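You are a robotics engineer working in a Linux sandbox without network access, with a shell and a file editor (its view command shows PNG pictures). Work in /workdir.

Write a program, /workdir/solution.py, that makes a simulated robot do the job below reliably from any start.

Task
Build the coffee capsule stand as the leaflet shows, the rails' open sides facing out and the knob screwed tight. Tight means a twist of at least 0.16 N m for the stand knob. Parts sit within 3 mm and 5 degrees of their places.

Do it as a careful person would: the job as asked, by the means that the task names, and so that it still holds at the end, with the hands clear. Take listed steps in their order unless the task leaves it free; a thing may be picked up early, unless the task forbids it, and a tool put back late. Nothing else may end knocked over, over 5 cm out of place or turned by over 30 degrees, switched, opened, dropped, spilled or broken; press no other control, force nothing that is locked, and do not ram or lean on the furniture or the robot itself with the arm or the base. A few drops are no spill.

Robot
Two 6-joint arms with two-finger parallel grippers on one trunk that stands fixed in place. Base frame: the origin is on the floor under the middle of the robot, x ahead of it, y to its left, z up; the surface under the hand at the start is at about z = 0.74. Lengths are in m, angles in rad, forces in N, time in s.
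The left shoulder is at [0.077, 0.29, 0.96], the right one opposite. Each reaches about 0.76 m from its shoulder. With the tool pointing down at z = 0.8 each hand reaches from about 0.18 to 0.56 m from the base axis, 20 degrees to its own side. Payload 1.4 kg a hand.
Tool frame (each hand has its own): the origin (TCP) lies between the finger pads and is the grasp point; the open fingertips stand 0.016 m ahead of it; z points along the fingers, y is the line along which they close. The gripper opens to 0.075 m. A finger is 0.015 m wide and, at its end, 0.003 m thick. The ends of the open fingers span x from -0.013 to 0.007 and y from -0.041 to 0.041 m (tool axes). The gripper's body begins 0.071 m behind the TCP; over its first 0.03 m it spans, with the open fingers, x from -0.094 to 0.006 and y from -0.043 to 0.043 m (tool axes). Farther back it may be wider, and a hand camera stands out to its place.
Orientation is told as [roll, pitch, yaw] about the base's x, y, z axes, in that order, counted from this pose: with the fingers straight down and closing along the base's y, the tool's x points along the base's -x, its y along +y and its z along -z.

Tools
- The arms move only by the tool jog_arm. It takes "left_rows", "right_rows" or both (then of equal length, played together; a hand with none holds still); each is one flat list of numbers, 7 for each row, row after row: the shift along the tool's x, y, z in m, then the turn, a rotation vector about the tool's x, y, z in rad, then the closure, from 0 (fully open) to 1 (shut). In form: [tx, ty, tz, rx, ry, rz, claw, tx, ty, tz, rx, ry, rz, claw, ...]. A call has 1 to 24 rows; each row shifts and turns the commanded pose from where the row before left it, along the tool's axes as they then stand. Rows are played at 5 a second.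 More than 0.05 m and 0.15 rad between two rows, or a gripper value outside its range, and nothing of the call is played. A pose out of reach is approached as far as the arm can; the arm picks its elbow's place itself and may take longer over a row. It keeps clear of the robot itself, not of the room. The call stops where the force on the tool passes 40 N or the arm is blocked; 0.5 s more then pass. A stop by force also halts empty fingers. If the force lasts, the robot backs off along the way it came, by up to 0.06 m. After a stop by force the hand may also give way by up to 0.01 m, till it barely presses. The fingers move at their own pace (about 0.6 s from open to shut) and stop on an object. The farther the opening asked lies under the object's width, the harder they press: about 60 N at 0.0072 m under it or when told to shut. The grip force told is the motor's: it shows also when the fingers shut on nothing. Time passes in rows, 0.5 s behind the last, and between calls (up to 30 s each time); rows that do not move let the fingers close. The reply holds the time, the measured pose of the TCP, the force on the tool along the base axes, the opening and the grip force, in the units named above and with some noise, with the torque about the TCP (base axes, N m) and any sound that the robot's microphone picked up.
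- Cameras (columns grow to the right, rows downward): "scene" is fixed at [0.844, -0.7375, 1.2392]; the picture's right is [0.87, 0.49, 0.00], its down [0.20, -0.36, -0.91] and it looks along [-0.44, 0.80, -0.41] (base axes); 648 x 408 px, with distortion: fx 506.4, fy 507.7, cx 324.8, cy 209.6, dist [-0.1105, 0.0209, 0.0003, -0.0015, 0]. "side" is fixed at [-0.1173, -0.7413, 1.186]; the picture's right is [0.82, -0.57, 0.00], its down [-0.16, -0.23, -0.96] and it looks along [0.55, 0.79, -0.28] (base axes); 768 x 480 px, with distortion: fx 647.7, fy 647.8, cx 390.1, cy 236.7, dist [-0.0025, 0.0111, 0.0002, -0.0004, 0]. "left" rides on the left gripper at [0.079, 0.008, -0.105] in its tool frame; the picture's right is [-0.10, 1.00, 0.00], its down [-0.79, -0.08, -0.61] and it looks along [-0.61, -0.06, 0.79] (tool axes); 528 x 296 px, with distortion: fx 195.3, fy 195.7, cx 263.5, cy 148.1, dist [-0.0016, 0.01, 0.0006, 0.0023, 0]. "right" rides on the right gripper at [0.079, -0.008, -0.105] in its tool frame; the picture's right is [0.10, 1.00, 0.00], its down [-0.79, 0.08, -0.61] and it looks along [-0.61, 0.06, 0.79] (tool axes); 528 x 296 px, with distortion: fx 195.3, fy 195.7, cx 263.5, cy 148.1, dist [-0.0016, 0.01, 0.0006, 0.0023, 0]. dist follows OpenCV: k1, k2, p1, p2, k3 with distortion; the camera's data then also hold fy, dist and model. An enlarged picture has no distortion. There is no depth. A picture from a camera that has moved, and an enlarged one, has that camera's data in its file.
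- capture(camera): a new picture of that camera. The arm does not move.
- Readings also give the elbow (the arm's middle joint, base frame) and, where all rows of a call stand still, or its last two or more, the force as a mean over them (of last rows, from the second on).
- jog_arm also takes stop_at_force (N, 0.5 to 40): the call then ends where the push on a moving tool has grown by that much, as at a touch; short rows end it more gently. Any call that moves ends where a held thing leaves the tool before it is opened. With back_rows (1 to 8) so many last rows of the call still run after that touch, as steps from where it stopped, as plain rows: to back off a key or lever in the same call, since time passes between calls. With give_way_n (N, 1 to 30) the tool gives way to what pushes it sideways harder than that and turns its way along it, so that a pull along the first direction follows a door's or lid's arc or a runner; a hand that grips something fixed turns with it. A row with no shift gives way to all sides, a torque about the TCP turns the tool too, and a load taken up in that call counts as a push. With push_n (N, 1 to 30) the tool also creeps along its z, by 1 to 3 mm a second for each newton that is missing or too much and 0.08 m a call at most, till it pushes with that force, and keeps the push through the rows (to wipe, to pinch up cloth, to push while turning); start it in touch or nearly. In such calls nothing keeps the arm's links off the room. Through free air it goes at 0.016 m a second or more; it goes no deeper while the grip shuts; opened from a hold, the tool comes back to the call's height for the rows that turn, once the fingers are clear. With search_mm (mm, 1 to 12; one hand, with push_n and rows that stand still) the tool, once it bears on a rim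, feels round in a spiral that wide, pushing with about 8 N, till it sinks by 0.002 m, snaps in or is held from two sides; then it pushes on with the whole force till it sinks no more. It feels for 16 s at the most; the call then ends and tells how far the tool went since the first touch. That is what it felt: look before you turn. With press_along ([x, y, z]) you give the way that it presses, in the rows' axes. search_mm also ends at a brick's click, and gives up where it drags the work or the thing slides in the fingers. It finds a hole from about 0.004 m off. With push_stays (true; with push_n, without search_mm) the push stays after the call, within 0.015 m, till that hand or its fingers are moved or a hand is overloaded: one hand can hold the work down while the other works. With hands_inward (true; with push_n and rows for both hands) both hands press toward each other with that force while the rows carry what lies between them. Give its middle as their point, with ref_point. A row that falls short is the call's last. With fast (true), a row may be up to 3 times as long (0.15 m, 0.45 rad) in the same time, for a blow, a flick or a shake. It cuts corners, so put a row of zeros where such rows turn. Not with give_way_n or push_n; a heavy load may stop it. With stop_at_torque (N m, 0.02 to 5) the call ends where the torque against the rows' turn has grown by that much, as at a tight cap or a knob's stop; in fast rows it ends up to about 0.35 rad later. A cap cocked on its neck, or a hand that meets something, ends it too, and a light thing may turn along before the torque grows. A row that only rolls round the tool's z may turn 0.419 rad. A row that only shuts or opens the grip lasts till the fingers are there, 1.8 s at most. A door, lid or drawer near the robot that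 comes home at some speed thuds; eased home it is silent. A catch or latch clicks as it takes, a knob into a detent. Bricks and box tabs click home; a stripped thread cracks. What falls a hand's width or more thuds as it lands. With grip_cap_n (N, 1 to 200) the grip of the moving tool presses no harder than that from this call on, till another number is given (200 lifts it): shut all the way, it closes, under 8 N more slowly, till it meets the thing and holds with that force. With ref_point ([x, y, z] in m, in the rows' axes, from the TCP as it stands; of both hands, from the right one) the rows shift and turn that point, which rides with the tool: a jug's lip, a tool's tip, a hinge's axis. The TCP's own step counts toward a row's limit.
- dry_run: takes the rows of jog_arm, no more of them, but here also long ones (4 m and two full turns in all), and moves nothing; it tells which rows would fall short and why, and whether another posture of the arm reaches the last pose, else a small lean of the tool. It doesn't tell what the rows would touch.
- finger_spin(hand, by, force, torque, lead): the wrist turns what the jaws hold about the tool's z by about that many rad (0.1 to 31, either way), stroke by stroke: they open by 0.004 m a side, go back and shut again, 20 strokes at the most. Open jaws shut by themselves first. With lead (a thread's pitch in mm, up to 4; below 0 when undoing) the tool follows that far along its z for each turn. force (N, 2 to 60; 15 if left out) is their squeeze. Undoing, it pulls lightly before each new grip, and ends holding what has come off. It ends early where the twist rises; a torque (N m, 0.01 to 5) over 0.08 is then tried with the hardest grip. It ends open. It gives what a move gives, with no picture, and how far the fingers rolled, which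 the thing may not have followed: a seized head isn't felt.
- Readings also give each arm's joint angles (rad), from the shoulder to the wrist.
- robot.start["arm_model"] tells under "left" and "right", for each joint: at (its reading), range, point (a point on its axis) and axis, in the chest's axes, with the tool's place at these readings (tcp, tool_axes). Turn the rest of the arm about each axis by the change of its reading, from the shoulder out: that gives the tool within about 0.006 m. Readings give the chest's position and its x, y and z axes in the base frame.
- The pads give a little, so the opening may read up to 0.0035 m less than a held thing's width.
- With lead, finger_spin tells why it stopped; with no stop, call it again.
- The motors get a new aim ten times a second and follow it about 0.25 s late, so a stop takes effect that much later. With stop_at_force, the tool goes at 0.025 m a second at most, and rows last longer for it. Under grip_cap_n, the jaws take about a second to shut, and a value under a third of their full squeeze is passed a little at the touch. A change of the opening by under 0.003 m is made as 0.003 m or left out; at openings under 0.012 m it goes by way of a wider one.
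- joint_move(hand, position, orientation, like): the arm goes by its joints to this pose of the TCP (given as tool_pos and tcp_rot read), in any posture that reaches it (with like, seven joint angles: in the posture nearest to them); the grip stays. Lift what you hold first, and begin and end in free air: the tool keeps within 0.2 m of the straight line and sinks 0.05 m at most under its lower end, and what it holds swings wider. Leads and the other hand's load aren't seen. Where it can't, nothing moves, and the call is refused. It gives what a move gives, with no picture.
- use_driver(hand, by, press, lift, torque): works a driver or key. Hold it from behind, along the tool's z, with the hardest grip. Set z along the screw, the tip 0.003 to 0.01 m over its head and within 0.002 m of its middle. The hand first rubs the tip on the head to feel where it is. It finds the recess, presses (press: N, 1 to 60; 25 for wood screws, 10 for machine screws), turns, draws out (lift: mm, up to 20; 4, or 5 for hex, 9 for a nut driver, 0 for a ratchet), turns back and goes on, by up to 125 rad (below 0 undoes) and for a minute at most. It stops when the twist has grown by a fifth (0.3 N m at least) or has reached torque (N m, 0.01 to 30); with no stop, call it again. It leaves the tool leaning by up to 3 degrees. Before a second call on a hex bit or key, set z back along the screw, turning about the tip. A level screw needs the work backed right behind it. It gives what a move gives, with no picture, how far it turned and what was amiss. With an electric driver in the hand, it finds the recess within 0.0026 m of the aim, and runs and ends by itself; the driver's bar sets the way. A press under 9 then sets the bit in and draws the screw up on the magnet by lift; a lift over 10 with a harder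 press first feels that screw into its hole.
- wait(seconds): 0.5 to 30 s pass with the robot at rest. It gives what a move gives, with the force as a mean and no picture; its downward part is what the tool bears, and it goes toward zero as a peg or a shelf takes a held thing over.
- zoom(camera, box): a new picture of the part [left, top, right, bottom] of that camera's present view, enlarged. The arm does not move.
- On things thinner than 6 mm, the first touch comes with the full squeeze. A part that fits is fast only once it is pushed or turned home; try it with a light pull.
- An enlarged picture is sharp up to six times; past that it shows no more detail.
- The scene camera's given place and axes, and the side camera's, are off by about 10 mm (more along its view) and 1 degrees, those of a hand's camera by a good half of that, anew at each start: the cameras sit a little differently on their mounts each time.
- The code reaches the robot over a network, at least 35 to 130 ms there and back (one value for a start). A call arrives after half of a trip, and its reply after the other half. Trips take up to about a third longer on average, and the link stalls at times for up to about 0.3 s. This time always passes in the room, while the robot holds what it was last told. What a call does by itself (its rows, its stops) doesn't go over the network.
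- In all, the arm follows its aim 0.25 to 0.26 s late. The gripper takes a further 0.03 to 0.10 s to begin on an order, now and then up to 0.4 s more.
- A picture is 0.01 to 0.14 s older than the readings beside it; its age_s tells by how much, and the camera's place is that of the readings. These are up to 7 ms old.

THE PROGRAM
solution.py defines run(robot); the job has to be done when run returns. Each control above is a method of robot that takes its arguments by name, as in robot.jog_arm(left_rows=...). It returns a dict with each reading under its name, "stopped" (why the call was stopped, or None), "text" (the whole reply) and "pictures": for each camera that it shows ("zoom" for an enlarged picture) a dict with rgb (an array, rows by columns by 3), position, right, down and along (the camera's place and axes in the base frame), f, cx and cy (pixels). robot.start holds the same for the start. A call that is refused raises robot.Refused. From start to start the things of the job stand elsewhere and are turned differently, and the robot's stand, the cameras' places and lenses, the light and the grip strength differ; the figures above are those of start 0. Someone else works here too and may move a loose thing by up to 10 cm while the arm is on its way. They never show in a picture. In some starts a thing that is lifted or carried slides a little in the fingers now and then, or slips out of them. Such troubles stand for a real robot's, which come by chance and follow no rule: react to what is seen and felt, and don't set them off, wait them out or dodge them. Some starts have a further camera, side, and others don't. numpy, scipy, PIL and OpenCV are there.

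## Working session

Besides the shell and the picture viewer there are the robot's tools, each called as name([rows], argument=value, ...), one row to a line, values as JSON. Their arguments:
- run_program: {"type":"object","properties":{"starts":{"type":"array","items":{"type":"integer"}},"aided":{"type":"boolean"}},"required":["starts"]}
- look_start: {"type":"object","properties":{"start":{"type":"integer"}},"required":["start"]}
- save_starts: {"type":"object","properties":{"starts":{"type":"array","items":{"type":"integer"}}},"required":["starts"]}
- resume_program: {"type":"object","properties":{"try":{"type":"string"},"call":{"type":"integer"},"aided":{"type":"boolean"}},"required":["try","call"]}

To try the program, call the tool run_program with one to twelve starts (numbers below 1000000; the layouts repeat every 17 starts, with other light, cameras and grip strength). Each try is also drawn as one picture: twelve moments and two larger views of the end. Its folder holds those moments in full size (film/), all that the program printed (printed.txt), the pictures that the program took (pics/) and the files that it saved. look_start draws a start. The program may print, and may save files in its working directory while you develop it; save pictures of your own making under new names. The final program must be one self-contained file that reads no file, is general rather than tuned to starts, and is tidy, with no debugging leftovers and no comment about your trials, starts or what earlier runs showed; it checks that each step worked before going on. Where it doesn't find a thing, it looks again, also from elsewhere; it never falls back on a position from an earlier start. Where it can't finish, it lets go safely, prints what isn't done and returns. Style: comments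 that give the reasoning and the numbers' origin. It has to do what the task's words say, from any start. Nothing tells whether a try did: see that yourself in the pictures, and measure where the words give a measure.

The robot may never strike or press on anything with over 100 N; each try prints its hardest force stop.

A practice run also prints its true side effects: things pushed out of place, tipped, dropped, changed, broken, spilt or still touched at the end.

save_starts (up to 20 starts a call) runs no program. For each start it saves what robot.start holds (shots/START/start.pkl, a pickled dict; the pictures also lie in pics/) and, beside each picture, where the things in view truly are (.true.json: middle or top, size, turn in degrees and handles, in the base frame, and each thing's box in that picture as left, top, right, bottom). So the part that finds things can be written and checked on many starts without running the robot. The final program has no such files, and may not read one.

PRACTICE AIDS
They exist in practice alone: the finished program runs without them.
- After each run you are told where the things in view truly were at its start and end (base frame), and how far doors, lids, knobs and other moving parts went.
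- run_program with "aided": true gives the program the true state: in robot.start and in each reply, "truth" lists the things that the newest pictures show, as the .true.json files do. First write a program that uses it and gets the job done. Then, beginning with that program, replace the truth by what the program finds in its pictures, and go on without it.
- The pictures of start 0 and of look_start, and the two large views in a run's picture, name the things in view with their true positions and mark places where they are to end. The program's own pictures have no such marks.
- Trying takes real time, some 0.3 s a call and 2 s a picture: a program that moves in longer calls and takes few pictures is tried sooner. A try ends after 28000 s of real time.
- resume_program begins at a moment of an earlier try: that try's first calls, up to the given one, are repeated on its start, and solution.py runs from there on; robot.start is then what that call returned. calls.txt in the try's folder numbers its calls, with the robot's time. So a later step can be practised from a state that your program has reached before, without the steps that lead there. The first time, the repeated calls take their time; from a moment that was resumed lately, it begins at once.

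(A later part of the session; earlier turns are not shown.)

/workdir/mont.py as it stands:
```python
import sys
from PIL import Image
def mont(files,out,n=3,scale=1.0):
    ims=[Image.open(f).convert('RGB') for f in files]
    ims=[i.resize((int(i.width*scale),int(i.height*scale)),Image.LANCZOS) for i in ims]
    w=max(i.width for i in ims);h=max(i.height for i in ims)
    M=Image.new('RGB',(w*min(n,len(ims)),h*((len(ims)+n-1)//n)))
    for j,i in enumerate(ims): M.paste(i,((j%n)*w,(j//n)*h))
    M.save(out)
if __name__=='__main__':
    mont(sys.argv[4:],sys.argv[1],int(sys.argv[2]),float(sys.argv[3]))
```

```bash
cd /workdir/dev && sed -n 1,260p h_job.py
```

```text
# ---------------------------------------------------------------------------
# The job, in the leaflet's order
# ---------------------------------------------------------------------------

RUNNING_GRIP = 18       # N; the knob slips in it at about 0.2 N m, which spares the thread
TIGHT = 0.16            # N m, from the task
ENOUGH = 1.4 * TIGHT    # as measured, which is uncertain by about 0.03 N m
UPRIGHT = 2 * DEG       # a rail that leans less than this drops back on its shoulders


def inward_lean(rail, slot):
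    return np.arcsin(rail.pose[:3, 2] @ slot.pose[:3, 0])


class Job(Hands):
    def __init__(self, robot):
        super().__init__(robot)
        self.twist, self.at_hand = 0.0, None

    def seats(self, part):
        """Where the part may go. A rail's open side, its -x, faces away from the rod."""
        if part in self.rails:
            slots = [Body("slot", None, frame(R=R) @ frame([-SLOT_RADIUS, 0, PLATE + RAIL_HALF]), self.black)
                     for R in turned(0, 90)]
            return [s for s in slots if not any(r.seat and norm(r.place - s.place) < 0.02 for r in self.rails)]
        height = {self.ring: RING_SEAT, self.black: BLACK_SEAT, self.cream: CREAM_SEAT, self.knob: KNOB_START}[part]
        if part is self.cream:
            return [Body("seat", None, upright(height * UP, bearing_of(self.black.local[:3, 0]) + k * np.pi / 2),
                         self.foot) for k in range(4)]
        return [Body("seat", None, frame(height * UP, R), self.foot) for R in turned(0, 30)]

    def sits_in(self, part, seat):
        """Within the task's 3 mm and 5 degrees, less a margin for the measurement.

        A rail may still lean toward the rod, till the cream disc is due.
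        """
        miss = offset(seat.pose, part.pose)
        if part is self.knob:
            return self.on_rod(part) and (miss[2] < -1 * MM or tilt_of(part.pose) < 4.5 * DEG)
        if part in self.rails and not self.cream.seat:
            shoulders = apply(part.pose, -RAIL_HALF * UP) - apply(seat.pose, -RAIL_HALF * UP)
            return norm(shoulders) < 3.5 * MM and norm(miss[3:]) < 12 * DEG and inward_lean(part, seat) > -4 * DEG
        if self.on_rod(part):
            miss[:2] = 0
        if part in (self.ring, self.black):
            miss[3:] = tilt_of(part.pose), 0, 0
        return norm(miss[:3]) < 2.5 * MM and norm(miss[3:]) < 4.5 * DEG

    def build_in(self, part):
        """Counts the part as built in, if it is in one of its seats."""
        part.seat = None
        seat = next((s for s in self.seats(part) if self.sits_in(part, s)), None)
        if seat:
            self.suppose(part, seat)
        else:
            part.put(part.pose)
        return seat is not None

    def suppose(self, part, seat):
        """Takes the part to be right in the seat, but for the play that it has there."""
        part.put(part.pose, seat.parent)
        part.seat = seat
        if part is self.knob:
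            part.local = frame(part.local[2, 3] * UP)
        elif part not in self.rails:
            part.local = frame(seat.local[:3, 3], part.local[:3, :3])
        elif abs(inward_lean(part, seat)) < UPRIGHT:
            part.local = seat.local

    def inspect(self, arm, part=None):
        """From a hand's width off, checks the stand, its rails and the part that was just let go."""
        heading, height = arm.toward(self.foot.place), 0.235 if part is self.cream or self.cream.seat else 0.175
        views = [frame(self.foot.place - back * level(heading) + height * UP, attitude(heading, 18 * DEG))
                 for back in (0.1, 0.13, 0.16, 0.2)]
        self.travel(arm, next((T for T in views if arm.slack(T) > 0.015), views[-1]))
        arm.grip(WIDE_OPEN)
        if part:
            part.seat = None
            self.suppose(part, min(self.seats(part), key=lambda s: norm(s.place - part.place)))
        if part is None or part in self.rails:
            self.sight_stand(arm)
        # Once the cream disc is known to be on, the rails are captive.
        captive = self.cream.seat and part is not self.cream
        checked = {r: spread(1, 0.5, 1, 2) for r in self.rails if r.seat and not captive}
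        if part:
            checked[part] = spread(2 if part in self.rails else 0.2, 3, 2, 5)
        if checked:
            main = part or min(checked, key=lambda r: norm(r.place - arm.camera.place))
            closer = np.vstack([p.outline for p in (checked if main in self.rails else [main])])
            traces = self.sight(arm, main, checked[main], closer, self.looseness() | checked, least=-1)
            for p in checked:
                hidden = p is not part and sum(len(t.points) for t in traces if t.body is p) < 60
                if not (hidden or share_met(traces, p) > 0.55) or not self.build_in(p):
                    p.lose()
        for p in checked:
            if not p.seat:
                raise Trouble(f"the {p.name} is not in its seat")

    def sight_stand(self, arm):
        # Loaded on one side, the black disc rocks by up to 3 degrees and takes the rails along.
        top, loose = self.top(), {p: 3 * doubt for p, doubt in self.looseness().items()}
        if top is self.black:
            with contextlib.suppress(Trouble):
                return self.sight(arm, top, loose[top], others=loose, least=0.85)
            self.find_turn(arm)
        try:
            return self.sight(arm, top, loose[top], others=loose, least=0.45)
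        except Trouble:
            self.foot.lose()
            raise

    def find_turn(self, arm):
        """The carousel may have spun. The disc's outline repeats every 45 degrees, so the rails count too."""
        riders = [p for p in self.parts if p.rides_on(self.black)]
        view, scene, start, turns = arm.picture(self.foot.outline), self.scene(arm), self.black.local, []
        fine, odds = np.arange(-3, 3.1, 1.5) * DEG, view.edge_odds[3]
        for coarse in np.arange(-180, 180, 7.5) * DEG:
            self.black.local = upright((0, 0, 0), coarse) @ start
            support = sum(Trace(view, p, scene).support(odds, np.array([self.spun(p.pose, a) for a in fine]))
                          for p in riders)
            turns.append((support.max() - 0.02 * abs(coarse), coarse + fine[support.argmax()]))
        self.black.local = upright((0, 0, 0), max(turns)[1]) @ start

    def find_stand(self):
        top = self.top()
        probe, local = Part(top.name, top.shape, top.colour, top.rests), frame() if top is self.foot else top.local
        probe.last_pose = (self.board.pose if self.foot.last_pose is None else self.foot.last_pose) @ local
        if not self.search(probe, self.busy, height=local[2, 3]):
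            raise Hopeless("the stand is nowhere to be seen")
        self.foot.put(upright([*probe.place[:2], BOARD_Z], bearing_of((probe.pose @ inv(local))[:3, 0])))
        loose = self.looseness() | {self.foot: spread(3, 0.01, 0.01, 0.01)}
        self.sight(self.busy, top, loose[top], others=loose, least=0.45)

    def spun(self, T, angle):
        """T turned round the rod."""
        return upright(self.foot.place, angle) @ frame(-self.foot.place) @ T

    def arc(self, T, angle):
        return [self.spun(T, a) for a in np.linspace(0, angle, int(abs(angle) / 0.125) + 2)[1:]]

    def turn_to_front(self, slot):
        """The turn after which the slot faces the right arm, which fetches the rails."""
        return wrap(self.right.toward(self.foot.place) - bearing_of(slot.pose[:3, 0]))

    def sweep(self, slot, slots):
        """How far to turn a rail in that slot, so that it and the next free slot flank the front."""
        behind = [wrap(self.turn_to_front(slot) - self.turn_to_front(s)) for s in slots if s is not slot]
        nearest = min(behind, key=lambda angle: abs(angle - 10 * DEG))
        return self.turn_to_front(slot) - np.sign(nearest) * 45 * DEG

    def turn_carousel(self, arm, angle):
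        """The black disc runs on its bearing, so a rail in its slot serves as a crank."""
        arm.relax()
        arm.move(*self.arc(raised(arm.pose, -2 * MM), angle))
        self.black.local = upright((0, 0, 0), angle) @ self.black.local

    def bring_slot_round(self):
        """Takes a rail that is already in and turns a free slot toward the front by it."""
        wanted = min(map(self.turn_to_front, self.seats(self.rails[0])), key=abs, default=-45 * DEG)
        angles = np.copysign(np.clip(abs(wanted), 25 * DEG, np.array([90, 70, 45, 25]) * DEG), wanted)
        cranks = [r for r in self.rails if r.seat]
        for angle, rail in itertools.product(dict.fromkeys([*angles, -angles[2]]), cranks):
            plan = self.plan(rail, [rail], 0, lambda start: self.arc(start.pose, angle))
            if plan:
                arm, hold, _ = plan
                self.grasp(arm, rail, hold)
                self.turn_carousel(arm, angle)
                self.let_go(arm)
                self.withdraw(arm)
                return self.inspect(arm, rail)
        raise Trouble("no free slot can be reached")

    def stand_up(self, rail):
        """The fingers go down astride the rod and open against the tabs of two opposite rails."""
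        def astride(height):
            return frame(self.foot.place + height * UP - R @ PAD, R)

        options = []
        for arm, side, askew, lean in itertools.product(self.arms, (-90, 90), (-15, 0, 15), range(25, 56, 5)):
            R = attitude(bearing_of(rail.pose[:3, 0]) + (side + askew) * DEG, lean * DEG)
            options.append((self.strain(arm, astride(ROD_TOP + 0.025)) + abs(askew) / 15, arm, R))
        cost, arm, R = min(options, key=lambda option: option[0])
        if cost == np.inf:
            return self.bring_slot_round()
        if arm is not self.busy:
            self.inspect(arm)       # from close by, too little of the board shows to place a hand
        arm.grip(40)
        self.travel(arm, astride(ROD_TOP + 0.02))
        for height in (ROD_TOP + 0.005, ROD_TOP - 0.012):
            loose = self.looseness()
            self.sight(arm, self.foot, loose[self.foot], others=loose, least=0.3)
            arm.settle(astride(height), across=1 * MM)
        # The fingertips are now just over the tabs. A light grip finds the rod and centres the hand.
        arm.grip(0, 8)
        if not 5 < arm.opening < 12:
            arm.grip(40)
            raise Trouble("the rod is not between the fingers")
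        arm.relax()
        arm.grip(17)        # 3.5 mm off the rod, and as much off a leaning rail
        between_tabs = raised(arm.pose, astride(CREAM_SEAT + 6 * MM)[2, 3] - arm.pose[2, 3])
        arm.shift(offset(arm.pose, between_tabs))
        arm.settle(between_tabs, across=1.5 * MM)
        if offset(arm.pose, between_tabs)[2] < -4 * MM:
            raise Trouble("the fingers do not get between the rails")
        arm.relax()
        for gap in (40, 63):        # the backs of the fingers end 1 mm short of upright rails
            arm.grip(gap, 10)
        self.withdraw(arm)
        self.inspect(arm)

    def mount(self, part):
        """One try at getting the part from where it lies into its seat."""
        part.last_pose = part.pose
        goals, depth = self.seats(part), TAB
        if part in (self.ring, self.black):
            # These two are on the rod once they are past its shoulder, 10 mm under its top.
            for goal in goals:
                goal.local[2, 3] = ROD_TOP - 0.018
        if part not in self.rails:
            depth = ROD_TOP - goals[0].local[2, 3]
        rise = depth + 0.02
        sweeping = (part in self.rails and len(goals) > 1
                    and self.plan(part, goals, rise, lambda slot: self.arc(slot.pose, self.sweep(slot, goals))))
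        plan = sweeping or self.plan(part, goals, rise)
        if not plan:
            return self.make_reachable(part)
        arm, hold, goal = plan
        self.grasp(arm, part, hold)
        self.carry(arm, raised(goal.pose, rise))
        if part is self.knob:
            self.start_thread(arm, goal, depth)
            return self.screw(arm)
        sag = self.insert(arm, goal, depth)
        if sweeping:
            self.turn_carousel(arm, self.sweep(goal, goals))
        if part in (self.ring, self.black):
            self.slide_down(arm, sag)
        else:
            self.let_go(arm)
        self.withdraw(arm)
        self.inspect(arm, part)

    def slide_down(self, arm, sag):
        """Leads the part down till the rod nears the gripper's body, 73 mm behind the pads.

        From there the rod guides it to its seat.
        """
        part = arm.load
        height = ROD_TOP - part.grip[2] - min(0.07 / np.cos(lean_of(arm.pose)), 0.1)
        yaw = bearing_of(part.pose[:3, 0])
        while height < ROD_TOP - 0.02:
            goal = upright(self.foot.place + height * UP, yaw)
            T = goal @ inv(part.local)
            if arm.slack(T) > 0.005 and self.clearance(arm, T, [part, self.foot], part.width + TAKE_GAP) > 6 * MM:
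                self.lower(arm, goal, sag, 0.012)
                break
            height += 0.005
        self.let_go(arm, TAKE_GAP)
```

```bash
cd /workdir/dev && sed -n 261,500p h_job.py; cat mk.sh dbg.py drop.py
```

```text
        part.put(upright(part.place, yaw))

    def ready(self, part):
        """Tells if the part is a rail that can be taken from a holder."""
        return part in self.rails and self.in_holder(part.pose) and bool(self.picks(part, self.working_holds(part)))

    def make_reachable(self, part):
        """No one hold serves both ends, so either the part or its seat has to be moved first."""
        part.failures += 1
        if self.ready(part):
            return self.bring_slot_round()
        picks = self.makeshift_picks(part)
        if not picks:
            return self.shove(part)
        _, arm, hold = picks[0]
        self.grasp(arm, part, hold)
        self.put_aside(arm)
        if tilt_of(part.pose) > 5 * DEG:
            part.lose()

    # -- the knob --

    def knob_grip(self, heading, lean):
        return frame([*self.foot.place[:2], self.knob.place[2]]) @ hold_on(self.knob, heading, lean)

    def stroke_for(self, arm):
        """(half the stroke, lean): the widest turn about the rod that the leaning hand can make.

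        An upright hand, which finger_spin would need, seldom reaches the top of the rod.
        """
        middle = arm.toward(self.foot.place)
        away = [self.knob, self.foot, self.cream, self.other(arm).hand, self.other(arm).wrist]
        for half, lean in itertools.product(np.arange(55, 14, -5) * DEG, np.array([35, 40, 45, 50]) * DEG):
            ends = [self.knob_grip(middle + k * half, lean) for k in (-1, 0, 1)]
            if all(arm.slack(T) > 0.02 and self.clearance(arm, T, away) > 0.008 for T in ends):
                return half, lean
        return 0, 0

    def twist_read(self, arm):
        """The torque against a clockwise turn, with the wrist's own friction in it."""
        return float(arm.value("torque")[2])

    def sight_knob(self, arm):
        self.sight(arm, self.knob, spread(0.2, 1, 0.5, 0.01), others=self.looseness())

    def leave_knob(self, arm):
        self.let_go(arm, 12)
        self.knob.put(frame([*self.foot.place[:2], self.knob.place[2]]), self.foot)

    def start_thread(self, arm, goal, depth):
        """Sets the knob on the stud and turns it in the same grip, till it withstands a light pull."""
        for _ in range(3):
            self.insert(arm, goal, depth)
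            T = frame([*self.foot.place[:2], self.knob.place[2]], goal.pose[:3, :3]) @ inv(self.knob.local)
            way = [T, *itertools.takewhile(lambda T: arm.slack(T) > 0.01, self.arc(T, -60 * DEG))]
            arm.move(*[arm.linkage.pressing(T, 1.5) for T in way])
            # The joints' friction takes up to 2.5 N of the pull; the foot alone weighs more than all of it.
            arm.move(arm.linkage.pressing(way[-1], -4.5))
            caught = self.knob.place[2] < BOARD_Z + ROD_TOP + 3 * MM
            if caught:
                arm.move(way[-1])
                self.leave_knob(arm)
                return self.rise(arm)
            arm.move(raised(T, 0.015))
        raise Trouble("the knob's thread does not catch")

    def screw(self, arm):
        """Runs the knob down stroke by stroke, about six turns of a 1 mm thread, then tightens it."""
        arm = max(self.arms, key=lambda a: (self.stroke_for(a)[0], -self.stroke_for(a)[1], a is arm))
        (half, lean), middle = self.stroke_for(arm), arm.toward(self.foot.place)
        if not half:
            raise Trouble("no hand can turn the knob")
        arm.grip(self.knob.width + 12)
        self.travel(arm, raised(self.knob_grip(middle, lean), 0.025))
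        # A look at both ends of the stroke, so that the hand circles the rod without pulling at it.
        for turn, height in ((0, 0.025), (0, 0), (-half, 0)):
            arm.move(*self.arc(raised(self.knob_grip(middle, lean), height), turn), speed=0.06)
            self.sight_knob(arm)
        heights, running, seated = [], [0.0], False
        while len(heights) < 14 or heights[-14] - heights[-1] > 0.7 * MM:
            # Toward the stroke's ends the stretched arm's friction swamps the twist, so the
            # tightening is done in the middle.
            start = middle + (15 * DEG if seated else half)
            arm.move(*self.arc(self.knob_grip(heading_of(arm.pose), lean), wrap(start - heading_of(arm.pose))))
            self.sight_knob(arm)
            heights.append(self.knob.local[2, 3])
            arm.settle(self.knob_grip(start, lean), across=1 * MM)
            self.close_on(arm, self.knob, RUNNING_GRIP)
            if seated:
                self.twist, seated = self.tighten(arm, np.clip(np.median(running), 0.05, 0.1)), False
            else:
                way = self.arc(self.knob_grip(start, lean), -2 * half)
                seated = self.run_down(arm, way, heights[-1] < KNOB_SEAT + 1.2 * MM, running)
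            self.leave_knob(arm)
            if self.twist > ENOUGH:
                self.withdraw(arm)
                return self.inspect(arm, self.knob)
        raise Trouble("the knob does not run down its thread")

    def run_down(self, arm, way, near_seat, running):
        """One stroke; tells if the knob met its seat. The torques read on the way are added to running.

        Near the seat the stroke goes in pieces, to end soon after the twist has risen.
        """
        for piece in np.array_split(way, min(8, len(way)) if near_seat else 1):
            arm.move(*[arm.linkage.pressing(T, 0.7) for T in piece], rest=2)
            if near_seat and self.twist_read(arm) > 0.14:
                return True
            running.append(self.twist_read(arm))
        return False

    def tighten(self, arm, friction):
        """Winds the soft wrist up a little at a time, to well over the twist asked for. Returns that twist.

        The hand presses down meanwhile, or the foot would turn on the mat at about 0.3 N m.
        friction is what the torque read while the knob ran free. One reading scatters by
        0.06 N m, so the mean of four counts.
        """
        arm.relax()
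        arm.grip(0, 55)
        T, twists, most, wanted = arm.pose, [0.0] * 4, 0.0, 1.75 * TIGHT
        last_heading = heading_of(T) - 40 * DEG
        while len(twists) < 36 and most < wanted and wrap(heading_of(T) - last_heading) > 0:
            T = self.arc(T, -np.clip(wanted + 0.08 - twists[-1], 0, 0.36) / Linkage.STIFFNESS[-1])[-1]
            arm.move(arm.linkage.pressing(T, 4), speed=0.04, rest=3)
            twists.append(self.twist_read(arm) - friction)
            most = max(most, np.mean(twists[-4:]))
        arm.relax()
        arm.grip(0, RUNNING_GRIP)
        return most

    # -- the whole --

    def to_do(self):
        return [p for p in self.parts[1:] if not p.seat or (p is self.knob and self.twist < ENOUGH)]

    def next_part(self):
        """The rails may go in any order. One that has fallen is easier to get once the others are
        gone, so it waits, unless it lies against the stand.
        """
        def delay(rail):
            if rail.known and self.in_holder(rail.pose):
                return 0 if self.ready(rail) else 3
            if rail.known and self.makeshift_picks(rail):
                return np.sign(norm((rail.outline - self.foot.place)[:, :2]).min() - 0.07)
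            return 3

        part = self.to_do()[0]
        if part in self.rails:
            return min((r for r in self.rails if not r.seat), key=lambda r: delay(r) + r.failures // 2)
        return part

    def advance(self):
        """Finds what is lost, then goes at the next part that is not yet built in."""
        if not self.foot.known:
            self.find_stand()
        # Large things first: once known, their hubs and rims can't be taken for the small ones.
        for lost in sorted(self.parts, key=lambda p: -p.shape.radius):
            if not lost.known:
                near_stand = lost.last_pose is not None and norm((lost.last_pose[:3, 3] - self.foot.place)[:2]) < 0.06
                likely = [lost.last_pose, *(seat.pose for seat in self.seats(lost)[:4])]
                self.search(lost, self.busy, likely if near_stand else ())
        part = self.at_hand = self.next_part()
        if not part.known:
            raise Hopeless(f"the {part.name} is nowhere to be seen")
        leaning = [rail for rail in self.rails if part is self.cream and inward_lean(rail, rail.seat) > UPRIGHT]
        if leaning:
            self.stand_up(leaning[0])
        elif not self.build_in(part):
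            self.mount(part)
        elif part is self.knob:
            part.seat = None
            self.screw(self.busy)

    def empty(self, arm):
        """What is well down the rod, or on its thread, is let go there; all else is put aside."""
        part = arm.load
        depth = {self.ring: 0.015, self.black: 0.015, self.knob: 0.002}.get(part, np.inf)
        if arm.holding and not (self.on_rod(part) and part.place[2] < BOARD_Z + ROD_TOP - depth):
            with contextlib.suppress(Trouble):
                self.put_aside(arm)
            if arm.holding:
                try:
                    self.lay_down(arm)
                except Trouble:
                    self.lower(arm, raised(part.pose, -0.25), arm.lead, 0.01)
        if arm.holding:
            self.let_go(arm)
            self.withdraw(arm)
        if part:
            part.lose()
            arm.load = None
        self.withdraw(arm)

    def recover(self):
        """Empties the hand, checks the stand and forgets the part, so that it is looked for afresh."""
        self.empty(self.busy)
        if self.at_hand in self.to_do():
            self.at_hand.failures += 1
            self.at_hand.lose()
        if self.foot.known:
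            self.inspect(self.busy)

    def build(self):
        self.find_board()
        troubled = False
        for _ in range(45):
            try:
                if troubled:
                    self.recover()
                    troubled = False
                if not self.to_do():
                    return
                self.advance()
            except Trouble as trouble:
                print(f"Trying again: {trouble}.")
                troubled = True
        raise Trouble("too many tries have failed")

    def hands_off(self):
        with contextlib.suppress(Trouble):
            if self.busy.load:
                self.empty(self.busy)
        for arm in self.arms:
            with contextlib.suppress(Trouble):
                self.park(arm)


def run(robot):
    job = Job(robot)
    try:
        job.build()
        print(f"The stand is built; the knob took {job.twist:.2f} N m.")
    except (Trouble, Hopeless) as trouble:
        print(f"Stopped, as {trouble}. Not done: " + ", ".join(p.name for p in job.to_do()))
    job.hands_off()
#!/bin/bash
cd /workdir/dev; cat [a-h]_*.py "$@" > ../solution.py; python3 -m py_compile ../solution.py


# ======================= development aids (not part of the final program) =======================
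import os, time, pickle
np.set_printoptions(precision=2,suppress=True,linewidth=200)
import builtins
def print(*a,**k):
    with open('log.txt','a') as f: builtins.print(*a,**k,file=f)
SC=np.r_[[MM]*3,[DEG]*3]
class Abort(BaseException): pass
LIMIT=[6,1300]
class Spy:
    def __init__(s,r): s.r=r; s.start=r.start; s.Refused=r.Refused; s.n=0; s.bad=0; s.truth=r.start.get('truth'); s.t0=time.time()
    def __getattr__(s,name):
        def call(**k):
            if s.bad>LIMIT[0] or s.n>LIMIT[1]: raise Abort()
            s.n+=1; r=getattr(s.r,name)(**k)
            if r.get('truth'): s.truth=r['truth']
            if name!='zoom':
                x=[l for l in r['text'].split('\n') if not l.startswith(('left_','right_','chest','time_s','taken','head pan')) and 'joints allow' not in l and not l.startswith('stops so far')]
                if x: print(f'   [{s.n}] ',' | '.join(x)[:400])
            return r
        return call
def tru(word):
    return [(t['centre'],t.get('yaw'),t.get('tilt')) for t in SPY.truth or [] if word in t['name']]
def draw(view,traces):
    im=(255*(view.rgb/255.)**.8).astype(np.uint8)
    for t in traces:
        if t.view is view:
            for p,h in zip(t.pixels,t.hits()):
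                x,y=np.round(p).astype(int)
                if 0<=x<im.shape[1] and 0<=y<im.shape[0]: im[y,x]=(0,255,255) if h else (255,0,255)
    return im
def snap(traces,tag=''):
    V=list(dict.fromkeys(t.view for t in traces)); os.makedirs('d',exist_ok=True)
    if V:
        im=np.hstack([draw(v,traces) for v in V]); cv2.putText(im,f'{SPY.n} {tag}',(4,290),0,.5,(255,255,0),1); cv2.imwrite(f'd/{SPY.n:04d}{tag}.png',im[...,::-1])
def outside(cam,X,size,tag):
    p=SPY.start['pictures'].get(cam)
    if p is None: return
    c=apply(inv(campose0(p)),X); K=np.array([[p['f'],0,p['cx']],[0,p['fy'],p['cy']],[0,0,1]])
    (u,v)=cv2.projectPoints(c[None],np.zeros(3),np.zeros(3),K,np.array(p['dist'],float))[0].ravel(); r=size/2*p['f']/c[2]; h,w=p['rgb'].shape[:2]
    try: im=SPY.zoom(camera=cam,box=[max(0,u-r),max(0,v-r),min(w,u+r),min(h,v+r)])['pictures']['zoom']['rgb'].copy()
    except SPY.Refused: return
    os.makedirs('d',exist_ok=True); cv2.putText(im,f'{SPY.n} {tag}',(4,20),0,.6,(255,255,0),1); cv2.imwrite(f'd/o{SPY.n:04d}{tag}.png',im[...,::-1])
campose0=camera_pose

import traceback
np.set_printoptions(precision=1)
def st(arm): return f"{arm.side[0]} lead {arm.lead[:3]/MM} gap {arm.opening:.1f}"
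def ps(p): return f'{p.name} {p.place/MM} tilt {tilt_of(p.pose)/DEG:.1f} yaw {bearing_of(p.pose[:3,0])/DEG:.0f}' if p.known else p.name+' lost'
def spy(cls,name,after):
    f=getattr(cls,name)
    def g(s,*a,**k):
        t=time.process_time(); r=f(s,*a,**k); x=after(s,r,*a); t=time.process_time()-t
        if x: print(f'[{SPY.n}] {name}',' '.join(str(x).split()),f'({t:.0f}s)' if t>2 else '')
        return r
    setattr(cls,name,g)
_meas=Bench.measure
def bodies_of(s): return [s.board,*s.parts,s.left.hand,s.right.hand,s.left.camera,s.right.camera]
def record(s,arm,views,parts):
    B=bodies_of(s)
    with open('states.pkl','ab') as f: pickle.dump(dict(n=SPY.n,arm=arm.side,views=len(views),state=[(b.local,B.index(b.parent) if b.parent else None) for b in B],parts={B.index(p):d for p,d in parts.items()},
        load=[a.load and B.index(a.load) for a in s.arms],read=arm.read,err=arm.error.at(arm.read),opening=[a.opening for a in s.arms]),f)
def meas(s,arm,views,parts):
    record(s,arm,views,parts); T=arm.pose; P={p:p.local for p in parts or {}}; tr=_meas(s,arm,views,parts); snap(tr)
    names=list(dict.fromkeys(x.body for x in tr if x.body.name!='holder')); d=lambda a,b:'%.1f/%.1f'%(norm(offset(a,b)[:3])/MM,norm(offset(a,b)[3:])/DEG)
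    print(f'  [{SPY.n}] look',arm.side[0],d(T,arm.pose),' '.join(f"{'*'*(b is arm.load)}{b.name[:5]}:{100*share_met(tr,b):.0f}"+(f'({d(P[b],b.local)})' if b in P else '') for b in names))
    if arm.load and 'swivel' in [f.name for f in traceback.extract_stack()]: print(f'[{SPY.n}] in hand lean {lean_of(inv(arm.load.local))/DEG:.0f} pad {apply(inv(arm.load.local),PAD)/MM} met {share_met(tr,arm.load):.2f}')
    return tr
Bench.measure=meas
_fit=fit
def fit(views,bodies,*a):
    tr=_fit(views,bodies,*a)
    if traceback.extract_stack()[-2].name=='confirm' and tr:
        m=min(share_met([t]) for t in tr)
        if m>.65: print(f'  [{SPY.n}] try',ps(bodies[0]),f'{m:.2f}',len(tr)); snap(tr,f'c{m*100:.0f}')
    return tr
spy(Finder,'first_fix',lambda s,r,arm,*a:f'{r} {offset(arm.read,arm.pose)/SC} mat {arm.mat_colour}')
spy(Bench,'find_mount',lambda s,r,arm,v:f'{r} {offset(arm.told_mount,arm.camera.local)/SC}')
spy(Finder,'find_board',lambda s,r:f'{s.board.place/MM}')
spy(Finder,'search',lambda s,r,p,*a:ps(p))
spy(Hands,'plan',lambda s,r,p,*a:f'{p.name} '+(f'{r[0].side} lean {lean_of(r[1])/DEG:.0f} z {apply(r[1],PAD)[2]/MM:.0f} from {wrap(heading_of(p.pose@r[1]))/DEG:.0f} to {r[2].name} {wrap(heading_of(r[2].pose@r[1]))/DEG:.0f}' if r else 'NONE'))
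spy(Hands,'grasp',lambda s,r,arm,p,h:st(arm)+f' off {offset(h,inv(p.local))/SC}')
spy(Hands,'lower',lambda s,r,arm,*a:f'{r/MM:.1f} '+st(arm))
spy(Job,'start_thread',lambda s,r,arm,*a:f'{s.knob.local[2,3]/MM:.1f}')
spy(Job,'find_stand',lambda s,r:ps(s.foot))
spy(Job,'find_turn',lambda s,r,a:ps(s.black))
spy(Job,'stand_up',lambda s,r,p:'.')
spy(Hands,'shove',lambda s,r,p:'.')
spy(Hands,'put_aside',lambda s,r,arm:'.')
spy(Hands,'swivel',lambda s,r,arm:f'lean {lean_of(inv(arm.load.local))/DEG:.0f} pad {apply(inv(arm.load.local),PAD)/MM}')
spy(Hands,'landing',lambda s,r,arm,*a:f'{(r[:3,3]-s.board.place)/MM} tilt {tilt_of(r)/DEG:.0f} in hand {lean_of(inv(arm.load.local))/DEG:.0f}')
spy(Job,'turn_carousel',lambda s,r,arm,a:f'{a/DEG:.0f} '+st(arm))
spy(Job,'twist_read',lambda s,r,arm:f'{r} lead {arm.lead[5]/DEG:.1f} h {heading_of(arm.pose)/DEG:.1f} at {(s.knob.place-s.foot.place)/MM} F {arm.value("ft_force")}')
spy(Job,'tighten',lambda s,r,arm,f:f'{r:.2f} friction {f}')
spy(Job,'inspect',lambda s,r,arm,p=None:ps(p) if p else 'stand')
_bi=Job.sits_in
def bi(s,p,seat):
    r=_bi(s,p,seat); d=offset(seat.pose,p.pose)
    if r or (norm(d[:3])<.02 and (p in s.rails or abs(d[5])<(.8 if p is s.cream else .27))): print(f'[{SPY.n}] sits',p.name,r,d/SC)
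    return r
Job.sits_in=bi
_ti=Trouble.__init__
def ti(s,*a):
    SPY.bad+=1; _ti(s,*a); print(f'[{SPY.n}] TROUBLE',*a,'<'.join(f.name for f in traceback.extract_stack()[-2:4:-1] if f.name!='g')[:90])
Trouble.__init__=ti
_run=run
def run(robot):
    global SPY
    SPY=Spy(robot)
    try: _run(SPY)
    except Abort: print('ABORT')
    finally: print('cpu %.0f wall %.0f'%(time.process_time(),time.time()-SPY.t0))

# ---- practice with parts let fall on purpose ----
LIMIT[:]=40,1500; Finder.ROUNDS=5
DONE=set(); SKIP=set(); TRIES={}
def truth_log(tag):
    with open('truth.pkl','ab') as f: pickle.dump((SPY.n,tag,SPY.truth),f)
_carry=Hands.carry
def carry(s,arm,goal):
    p=arm.load; rng=np.random.default_rng(int(abs(SPY.start['left_tool_pos'][0])*1e4)+s.parts.index(p))
    k0=int(abs(SPY.start['left_tool_pos'][1])*1e4)%3
    if p in DONE or (p in s.rails and s.rails.index(p)<k0): return _carry(s,arm,goal)
    DONE.add(p)
    if rng.random()<.25:
        aims=[arm.reading_for(T) for T in steps(arm.pose,raised(arm.pose,.025),.01,1)]; aims+=aims[-1:]*2; k=3; how='lift'
    else:
        s.lift(arm); aims=[]; last=arm.pose
        for T in s.route(arm,goal@inv(p.local),.2) or s.route(arm,goal@inv(p.local),.02): aims+=[arm.reading_for(X) for X in steps(last,T,.036,.135)]; last=T
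        k=min(len(aims),int(rng.choice([2,2,3,3,4,6]))); aims=(aims+aims[-1:]*2)[:k+2]; how=f'travel {k}'
    rows=[]
    for i,(A,B) in enumerate(itertools.pairwise([arm.aim,*aims])):
        d=inv(A)@B; rows+=[*d[:3,3],*rotvec(d[:3,:3]),1 if i<k else 1-(p.width+10)/75]
    arm.reply=SPY.jog_arm(**{arm.side+'_rows':[float(v) for v in rows]}); arm.aim=arm.read if arm.reply['stopped'] else aims[-1]; arm.gap=p.width+10
    arm.play([arm.aim]*5); outside('scene',p.place*[1,1,0]+[0,0,.8],.45,'drop')
    print(f'[{SPY.n}] DROP',how,p.name,(p.place-s.board.place)/MM,'->',[x for x in tru(p.name.split()[0]) if p.name!='rail' or x[2]>5]); truth_log(p.name)
    raise Trouble('dropped')
Hands.carry=carry
_todo=Job.to_do
Job.to_do=lambda s:[p for p in _todo(s) if p not in SKIP]
_search=Finder.search
def search(s,p,*a,**k):
    if _search(s,p,*a,**k): return True
    if p in s.parts: print(f'[{SPY.n}] NOT FOUND',p.name); SKIP.add(p); s.parts.remove(p); raise Next()
Finder.search=search; GONE=[]
class Next(Exception): pass
def bodies_of(s): return [s.board,s.foot,s.ring,s.black,*s.rails,s.cream,s.knob,s.left.hand,s.right.hand,s.left.camera,s.right.camera]
_hun=Finder.hunches
def hun(s,arm,view,part,lift):
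    if part in bodies_of(s): record(s,arm,[view],{part:None}); truth_log('hunch')
    return _hun(s,arm,view,part,lift)
Finder.hunches=hun
_adv=Job.advance
def adv(s):
    try: _adv(s)
    except Next: pass
    if s.at_hand and s.at_hand.failures>7: raise Abort()
    if SKIP and s.to_do() and s.to_do()[0] not in s.rails: raise Abort()
Job.advance=adv
def screw(s,arm): print('REACHED SCREW'); raise Abort()
Job.screw=screw
```

```bash
cd /workdir && cat lg3 && ./lg3 032_start10 900 170 | tail -50; ls runs/032_start10 | head; ls runs/032_start10/pics | wc -l
```

```text
#!/bin/bash
# lg3 RUN [from] : only the events of recoveries
/workdir/lg $1 400 | awk -F'[][]' -v a=${2:-0} '$2+0>=a || !/^ *\[/' | grep "DROP\|TROUBLE\|search\|NOT FOUND\|shove\|swivel\|landing\|inspect rail\|Stopped\|ABORT" | grep -v "TROUBLE dropped" | sed 's/<advance.*//;s/<adv.*//;s/\[ /[/g;s/\.[0-9]* / /g;s/search //;s/TROUBLE /!/;s/the rail is not where it should be/notwhere/;s/-> .*//' | cut -c1-${3:-90} | tr '\n' ';'; echo
[928] inspect rail [364 41 845.9] tilt 0 yaw 2 ;[942] landing [-150 150 8.2] tilt 90 in hand -55 ;[1055] rail lost (284s);[1055] NOT FOUND rail;ABORT;
calls.txt
d
film
film.png
log.txt
pics
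printed.txt
solution.py
states.pkl
truth.pkl
1100
```

```bash
cd /workdir && cat dev/rep.py dev/t19.py | head -120
```

```text
"""replay of recorded states"""
import pickle,glob,json,time,sys,os
exec(''.join(open(f).read() for f in sorted(glob.glob('/workdir/dev/[a-h]_*.py'))))
np.set_printoptions(precision=1,suppress=True,linewidth=200)
SC=np.r_[[MM]*3,[DEG]*3]
class R: start=pickle.load(open('/workdir/shots/1/start.pkl','rb'))
class Run:
    def __init__(s,name):
        s.d='/workdir/runs/'+name; s.S=[]; f=open(s.d+'/states.pkl','rb')
        while True:
            try: s.S.append(pickle.load(f))
            except EOFError: break
        s.P=dict(zip([int(l.split()[0]) for l in open(s.d+'/calls.txt') if 'zoom' in l],sorted(glob.glob(s.d+'/pics/*_zoom.png'),key=lambda p:int(os.path.basename(p).split('_')[0]))))
        s.j=Job(R)
        for a,l in zip(s.j.arms,[l for l in open(s.d+'/log.txt') if 'first_fix True' in l]): a.mat_colour=np.array(l.split('mat [')[1].split(']')[0].split(),float)
    def view(s,n,arm):
        f=s.P[n]; p=json.load(open(f[:-3]+'json')); p['rgb']=np.ascontiguousarray(cv2.imread(f)[...,::-1]); return View(p,arm.camera)
    def load(s,st):
        if not isinstance(st,dict): st=next(x for x in s.S if x['n']==st)
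        j=s.j; B=[j.board,*j.parts,j.left.hand,j.right.hand,j.left.camera,j.right.camera]
        for b,(T,p) in zip(B,st['state']): b.local,b.parent=T,(None if p is None else B[p])
        for a,l,o in zip(j.arms,st['load'],st['opening']): a.load=B[l] if l else None; a.hand.shape=hand_shape(round(o))
        arm=getattr(j,st['arm']); s.B=B; Arm.read=st['read']; arm.error.at=lambda read:st['err']
        return arm,[s.view(n,arm) for n in range(st['n']-st['views']+1,st['n']+1)],{B[k]:d for k,d in st['parts'].items()}
def draw(view,traces):
    im=(255*(view.rgb/255.)**.8).astype(np.uint8)
    for t in traces:
        if t.view is view:
            for p,h in zip(t.pixels,t.hits()):
                x,y=np.round(p).astype(int)
                if 0<=x<im.shape[1] and 0<=y<im.shape[0]: im[y,x]=(0,255,255) if h else (255,0,255)
    return im
from rep import *
import re
def contrast(j,view):
    knob=j.knob; poses=[knob.pose,knob.pose@raised(END_FOR_END,17.9*MM)]
    facing=unit(knob.place-view.camera.place)@knob.pose[:3,2]; near=poses[0 if facing>0 else 1]
    rings=[apply(near,np.c_[polygon(r*MM),np.zeros(20)]) for r in (2,5)]
    w,a=(sample(view.tones,view.project(r)).mean(1) for r in rings)
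    c=view.project(near[:3,3]); r=int(20*MM*view.f/norm(near[:3,3]-view.camera.place))
    im=cv2.resize(cv2.getRectSubPix(view.rgb,(2*r,2*r),tuple(map(float,c))),(90,90)); im=(255*(im/255.)**.6).astype(np.uint8)
    return abs(facing),np.median(a-w),np.percentile(a-w,25),im
out=[]
for name in sys.argv[1:]:
    R_=Run(name); j=R_.j
    ns=[int(m[1]) for l in open(R_.d+'/log.txt') if (m:=re.match(r'\[(\d+)\] search knob \[',l))]
    for st in R_.S:
        if st['n']+2 in ns or st['n']+3 in ns:
            arm,views,parts=R_.load(st); j.measure(arm,views,parts); j.knob.lose(); n=st['n']+2 if st['n']+2 in ns else st['n']+3
            if not all(k in R_.P for k in range(st['n'],n+1)): continue
            v=R_.view(st['n']+1,arm); close=R_.view(n,arm); arm.picture=lambda p=None:close; Finder.tell_ends=lambda *a:True
            for d in (j.black,j.cream): d.seat=d.parent is j.foot
            if any(j.confirm(arm,j.knob,P,[v]) for P in j.hunches(arm,v,j.knob,0)): out.append(contrast(j,close))
        elif 9 in st['parts'] and st['state'][9][1] is None and st['parts'][9][0]>2.5*MM and st['n']<1000:
            arm,views,parts=R_.load(st); tr=j.measure(arm,views,parts)
            if share_met(tr,j.knob)>.7: out.append(contrast(j,views[1]))
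out=sorted([o for o in out if o[0]>.35],key=lambda o:o[1]); T=[]
for f,c,q,im in out:
    im=im.copy(); cv2.putText(im,f'{c:.0f}/{q:.0f}',(2,12),0,.45,(255,255,0),1); cv2.putText(im,f'{f:.2f}',(2,86),0,.4,(255,255,0),1); T.append(im)
T+=[T[0]*0]*(-len(T)%12); cv2.imwrite('/workdir/v/a.png',np.vstack([np.hstack(T[i:i+12]) for i in range(0,len(T),12)])[...,::-1])
```

```bash
cd /workdir && ./rng 032_start10 928 1060 | cut -c1-170 | head -90
```

```text
 [928] look r 0.1/0.0 foot:91(0.1/0.0) black:99(0.0/0.6) rail:97(0.9/1.8) rail:93(0.8/0.5) rail:93(0.4/1.8)
[928] sits rail True [0.4 0.8 -0.3 0. -0.3 -1.8]
[928] sits rail True [-0.6 -0.4 -0.3 -0.4 0.2 -0.3]
[928] sits rail True [-0.3 -0.1 -0. -0.1 -0.1 -1.8]
[928] inspect rail [364. 41.4 845.9] tilt 0.2 yaw 2 
[928] plan rail NONE 
 [932] look r 0.8/0.3 rail:97(0.2/0.7)
 [935] look r 0.8/0.1 rail:82(2.0/0.9)
 [935] look r 0.0/0.0 rail:81(0.3/0.1)
 [935] look r 0.0/0.0 rail:94(0.1/0.0)
[939] grasp r lead [1.6 3.1 -1. ] gap 51.7 off [-0.6 0.2 0.4 0. 0.3 -0.1] 
 [942] look r 0.1/0.0 *rail:83(2.0/1.7)
 [942] look r 0.0/0.0 *rail:81(0.1/0.1)
 [942] look r 0.0/0.0 *rail:81(0.0/0.0)
[942] landing [-150. 150. 8.2] tilt 90 in hand -55 
 [944] look r 1.3/0.4 board:100
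[950] lower 5.4 r lead [-1.5 0.3 -10. ] gap 51.7 
[953] put_aside . (8s)
 [955] try rail [255.4 195.1 762.2] tilt 90.5 yaw 95 0.86 2
 [955] try rail [255.4 195.1 762.2] tilt 90.5 yaw 96 0.86 2
 [955] try rail [254.9 194. 765.6] tilt 90.6 yaw 171 0.65 2
 [955] try rail [254.9 193.5 765.6] tilt 90.6 yaw 171 0.65 2
 [955] try rail [249.7 171.3 779.4] tilt 85.4 yaw 92 0.66 2
 [955] try rail [255.4 195.7 762.1] tilt 90.8 yaw 83 0.86 2
 [955] try rail [255.4 195.7 762.1] tilt 90.7 yaw 85 0.84 2
 [955] try rail [255.4 195. 762.2] tilt 90.5 yaw 98 0.86 2
 [955] try rail [255.4 195. 762.2] tilt 90.5 yaw 98 0.84 2
 [956] try rail [237.3 162.4 773.9] tilt 88.3 yaw -6 0.71 2
 [956] try rail [237.1 162. 773.4] tilt 89.5 yaw -6 0.72 2
 [959] look l 0.2/0.1 board:99
 [961] try rail [254.6 196.1 760.4] tilt 89.7 yaw -50 0.66 3
 [961] try rail [254.6 196.1 760.4] tilt 89.7 yaw -51 0.66 3
 [961] try rail [254.6 196.1 760.4] tilt 89.7 yaw -50 0.66 3
 [961] try rail [254.6 196.1 760.4] tilt 89.7 yaw -57 0.65 3
 [961] try rail [254.6 196.1 760.4] tilt 89.7 yaw -45 0.67 3
 [968] look r 1.2/0.3 board:100
 [970] try rail [255.1 195.9 759.6] tilt 90.0 yaw -4 0.76 3
 [970] try rail [255.1 195.9 759.6] tilt 90.0 yaw -4 0.75 3
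 [970] try rail [255.1 195.9 759.6] tilt 90.0 yaw -4 0.74 3
 [970] try rail [255.1 195.9 759.6] tilt 90.0 yaw -4 0.75 3
 [970] try rail [255.1 195.8 759.8] tilt 90.0 yaw 0 0.75 3
 [970] try rail [255.1 195.9 759.7] tilt 90.0 yaw -3 0.77 3
 [970] try rail [255.1 195.9 759.7] tilt 90.0 yaw -3 0.76 3
 [970] try rail [255.1 195.9 759.7] tilt 90.0 yaw -3 0.75 3
 [970] try rail [255.1 195.9 759.7] tilt 90.0 yaw -2 0.76 3
 [970] try rail [255.1 195.9 759.7] tilt 90.0 yaw 3 0.75 3
 [970] try rail [255.1 195.8 759.7] tilt 90.0 yaw 1 0.75 3
 [970] try rail [255.1 195.8 759.7] tilt 90.0 yaw 0 0.75 3
 [970] try rail [255.1 195.9 759.7] tilt 90.0 yaw -3 0.76 3
 [970] try rail [255.1 195.9 759.7] tilt 90.0 yaw -3 0.76 3
 [975] look r 1.7/0.3 board:100
 [977] try rail [255.1 195.6 760. ] tilt 90.0 yaw 4 0.75 3
 [977] try rail [255.1 195.6 760. ] tilt 90.0 yaw 4 0.75 3
 [977] try rail [255.1 195.6 760. ] tilt 90.0 yaw 4 0.77 3
 [977] try rail [255.1 195.5 760. ] tilt 90.0 yaw 6 0.76 3
 [977] try rail [255.1 195.5 760.1] tilt 90.1 yaw 15 0.76 3
 [977] try rail [255.1 195.5 760.2] tilt 90.1 yaw 17 0.76 3
 [977] try rail [255.1 195.5 760.2] tilt 90.0 yaw 169 0.77 3
 [977] try rail [255. 195.4 760.2] tilt 90.1 yaw 18 0.75 3
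 [977] try rail [255.1 195.5 760. ] tilt 90.1 yaw 7 0.75 3
 [977] try rail [255.1 195.5 760. ] tilt 90.1 yaw 8 0.76 3
 [977] try rail [255. 195.4 760.3] tilt 90.1 yaw 14 0.77 3
 [977] try rail [255. 195.4 760.3] tilt 90.1 yaw 16 0.77 3
 [977] try rail [255.1 195.5 760.2] tilt 90.1 yaw 18 0.76 3
 [977] try rail [255. 195.5 760.2] tilt 90.1 yaw 17 0.75 3
 [980] try rail [206.2 186.8 817.8] tilt 32.1 yaw -180 0.65 3
 [980] try rail [206.3 187.1 817.5] tilt 31.9 yaw -180 0.66 3
 [980] try rail [211.6 205.9 810.1] tilt 40.2 yaw 0 0.65 3
 [983] look l 0.6/0.2 board:100
 [985] try rail [255.2 196.5 760.5] tilt 90.1 yaw 167 0.76 3
 [985] try rail [255.2 196.4 760.5] tilt 90.0 yaw 172 0.75 3
 [985] try rail [255.1 196.4 760.5] tilt 90.1 yaw -1 0.73 3
 [985] try rail [255.1 196.4 760.5] tilt 90.1 yaw -2 0.74 3
 [985] try rail [255.2 196.5 760.6] tilt 90.1 yaw 168 0.75 3
 [985] try rail [255.2 196.4 760.6] tilt 90.0 yaw 171 0.75 3
 [985] try rail [255.2 196.5 760.6] tilt 89.9 yaw 162 0.76 3
 [985] try rail [255.2 196.5 760.6] tilt 89.9 yaw 166 0.76 3
 [985] try rail [255.2 196.4 760.5] tilt 90.1 yaw 167 0.73 3
 [985] try rail [255.2 196.4 760.5] tilt 90.1 yaw 165 0.73 3
 [991] look r 0.5/0.1 board:100
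 [993] try rail [255.4 195.4 759.7] tilt 89.9 yaw -32 0.74 3
 [993] try rail [255.4 195.4 759.7] tilt 89.9 yaw -32 0.74 3
 [993] try rail [255.4 195.3 759.8] tilt 90.0 yaw -13 0.74 3
 [993] try rail [255.4 195.3 759.8] tilt 89.9 yaw -33 0.74 3
 [993] try rail [255.5 195.5 757.4] tilt 88.1 yaw 71 0.68 3
 [993] try rail [255.4 195.3 759.8] tilt 90.0 yaw -34 0.74 3
 [993] try rail [255.4 195.1 759.9] tilt 90.0 yaw 178 0.75 3
 [994] try rail [572.8 34.8 811.7] tilt 52.3 yaw 113 0.69 3
 [998] look l 0.4/0.1 board:100
 [1003] look r 1.0/0.3 board:100
```

```bash
cd /workdir && ls runs/032_start10/d | awk '$0>="0950" && $0<"0990"' | tr '\n' ' '; python3 mont.py v/a.png 1 1 runs/032_start10/d/0955c86.png runs/032_start10/d/0970c77.png runs/032_start10/d/0977c77.png
```

```text
0955c65.png 0955c66.png 0955c84.png 0955c86.png 0956c71.png 0956c72.png 0959.png 0961c65.png 0961c66.png 0961c67.png 0968.png 0970c74.png 0970c75.png 0970c76.png 0970c77.png 0975.png 0977c75.png 0977c76.png 0977c77.png 0980c65.png 0980c66.png 0983.png 0985c73.png 0985c74.png 0985c75.png 0985c76.png 
```

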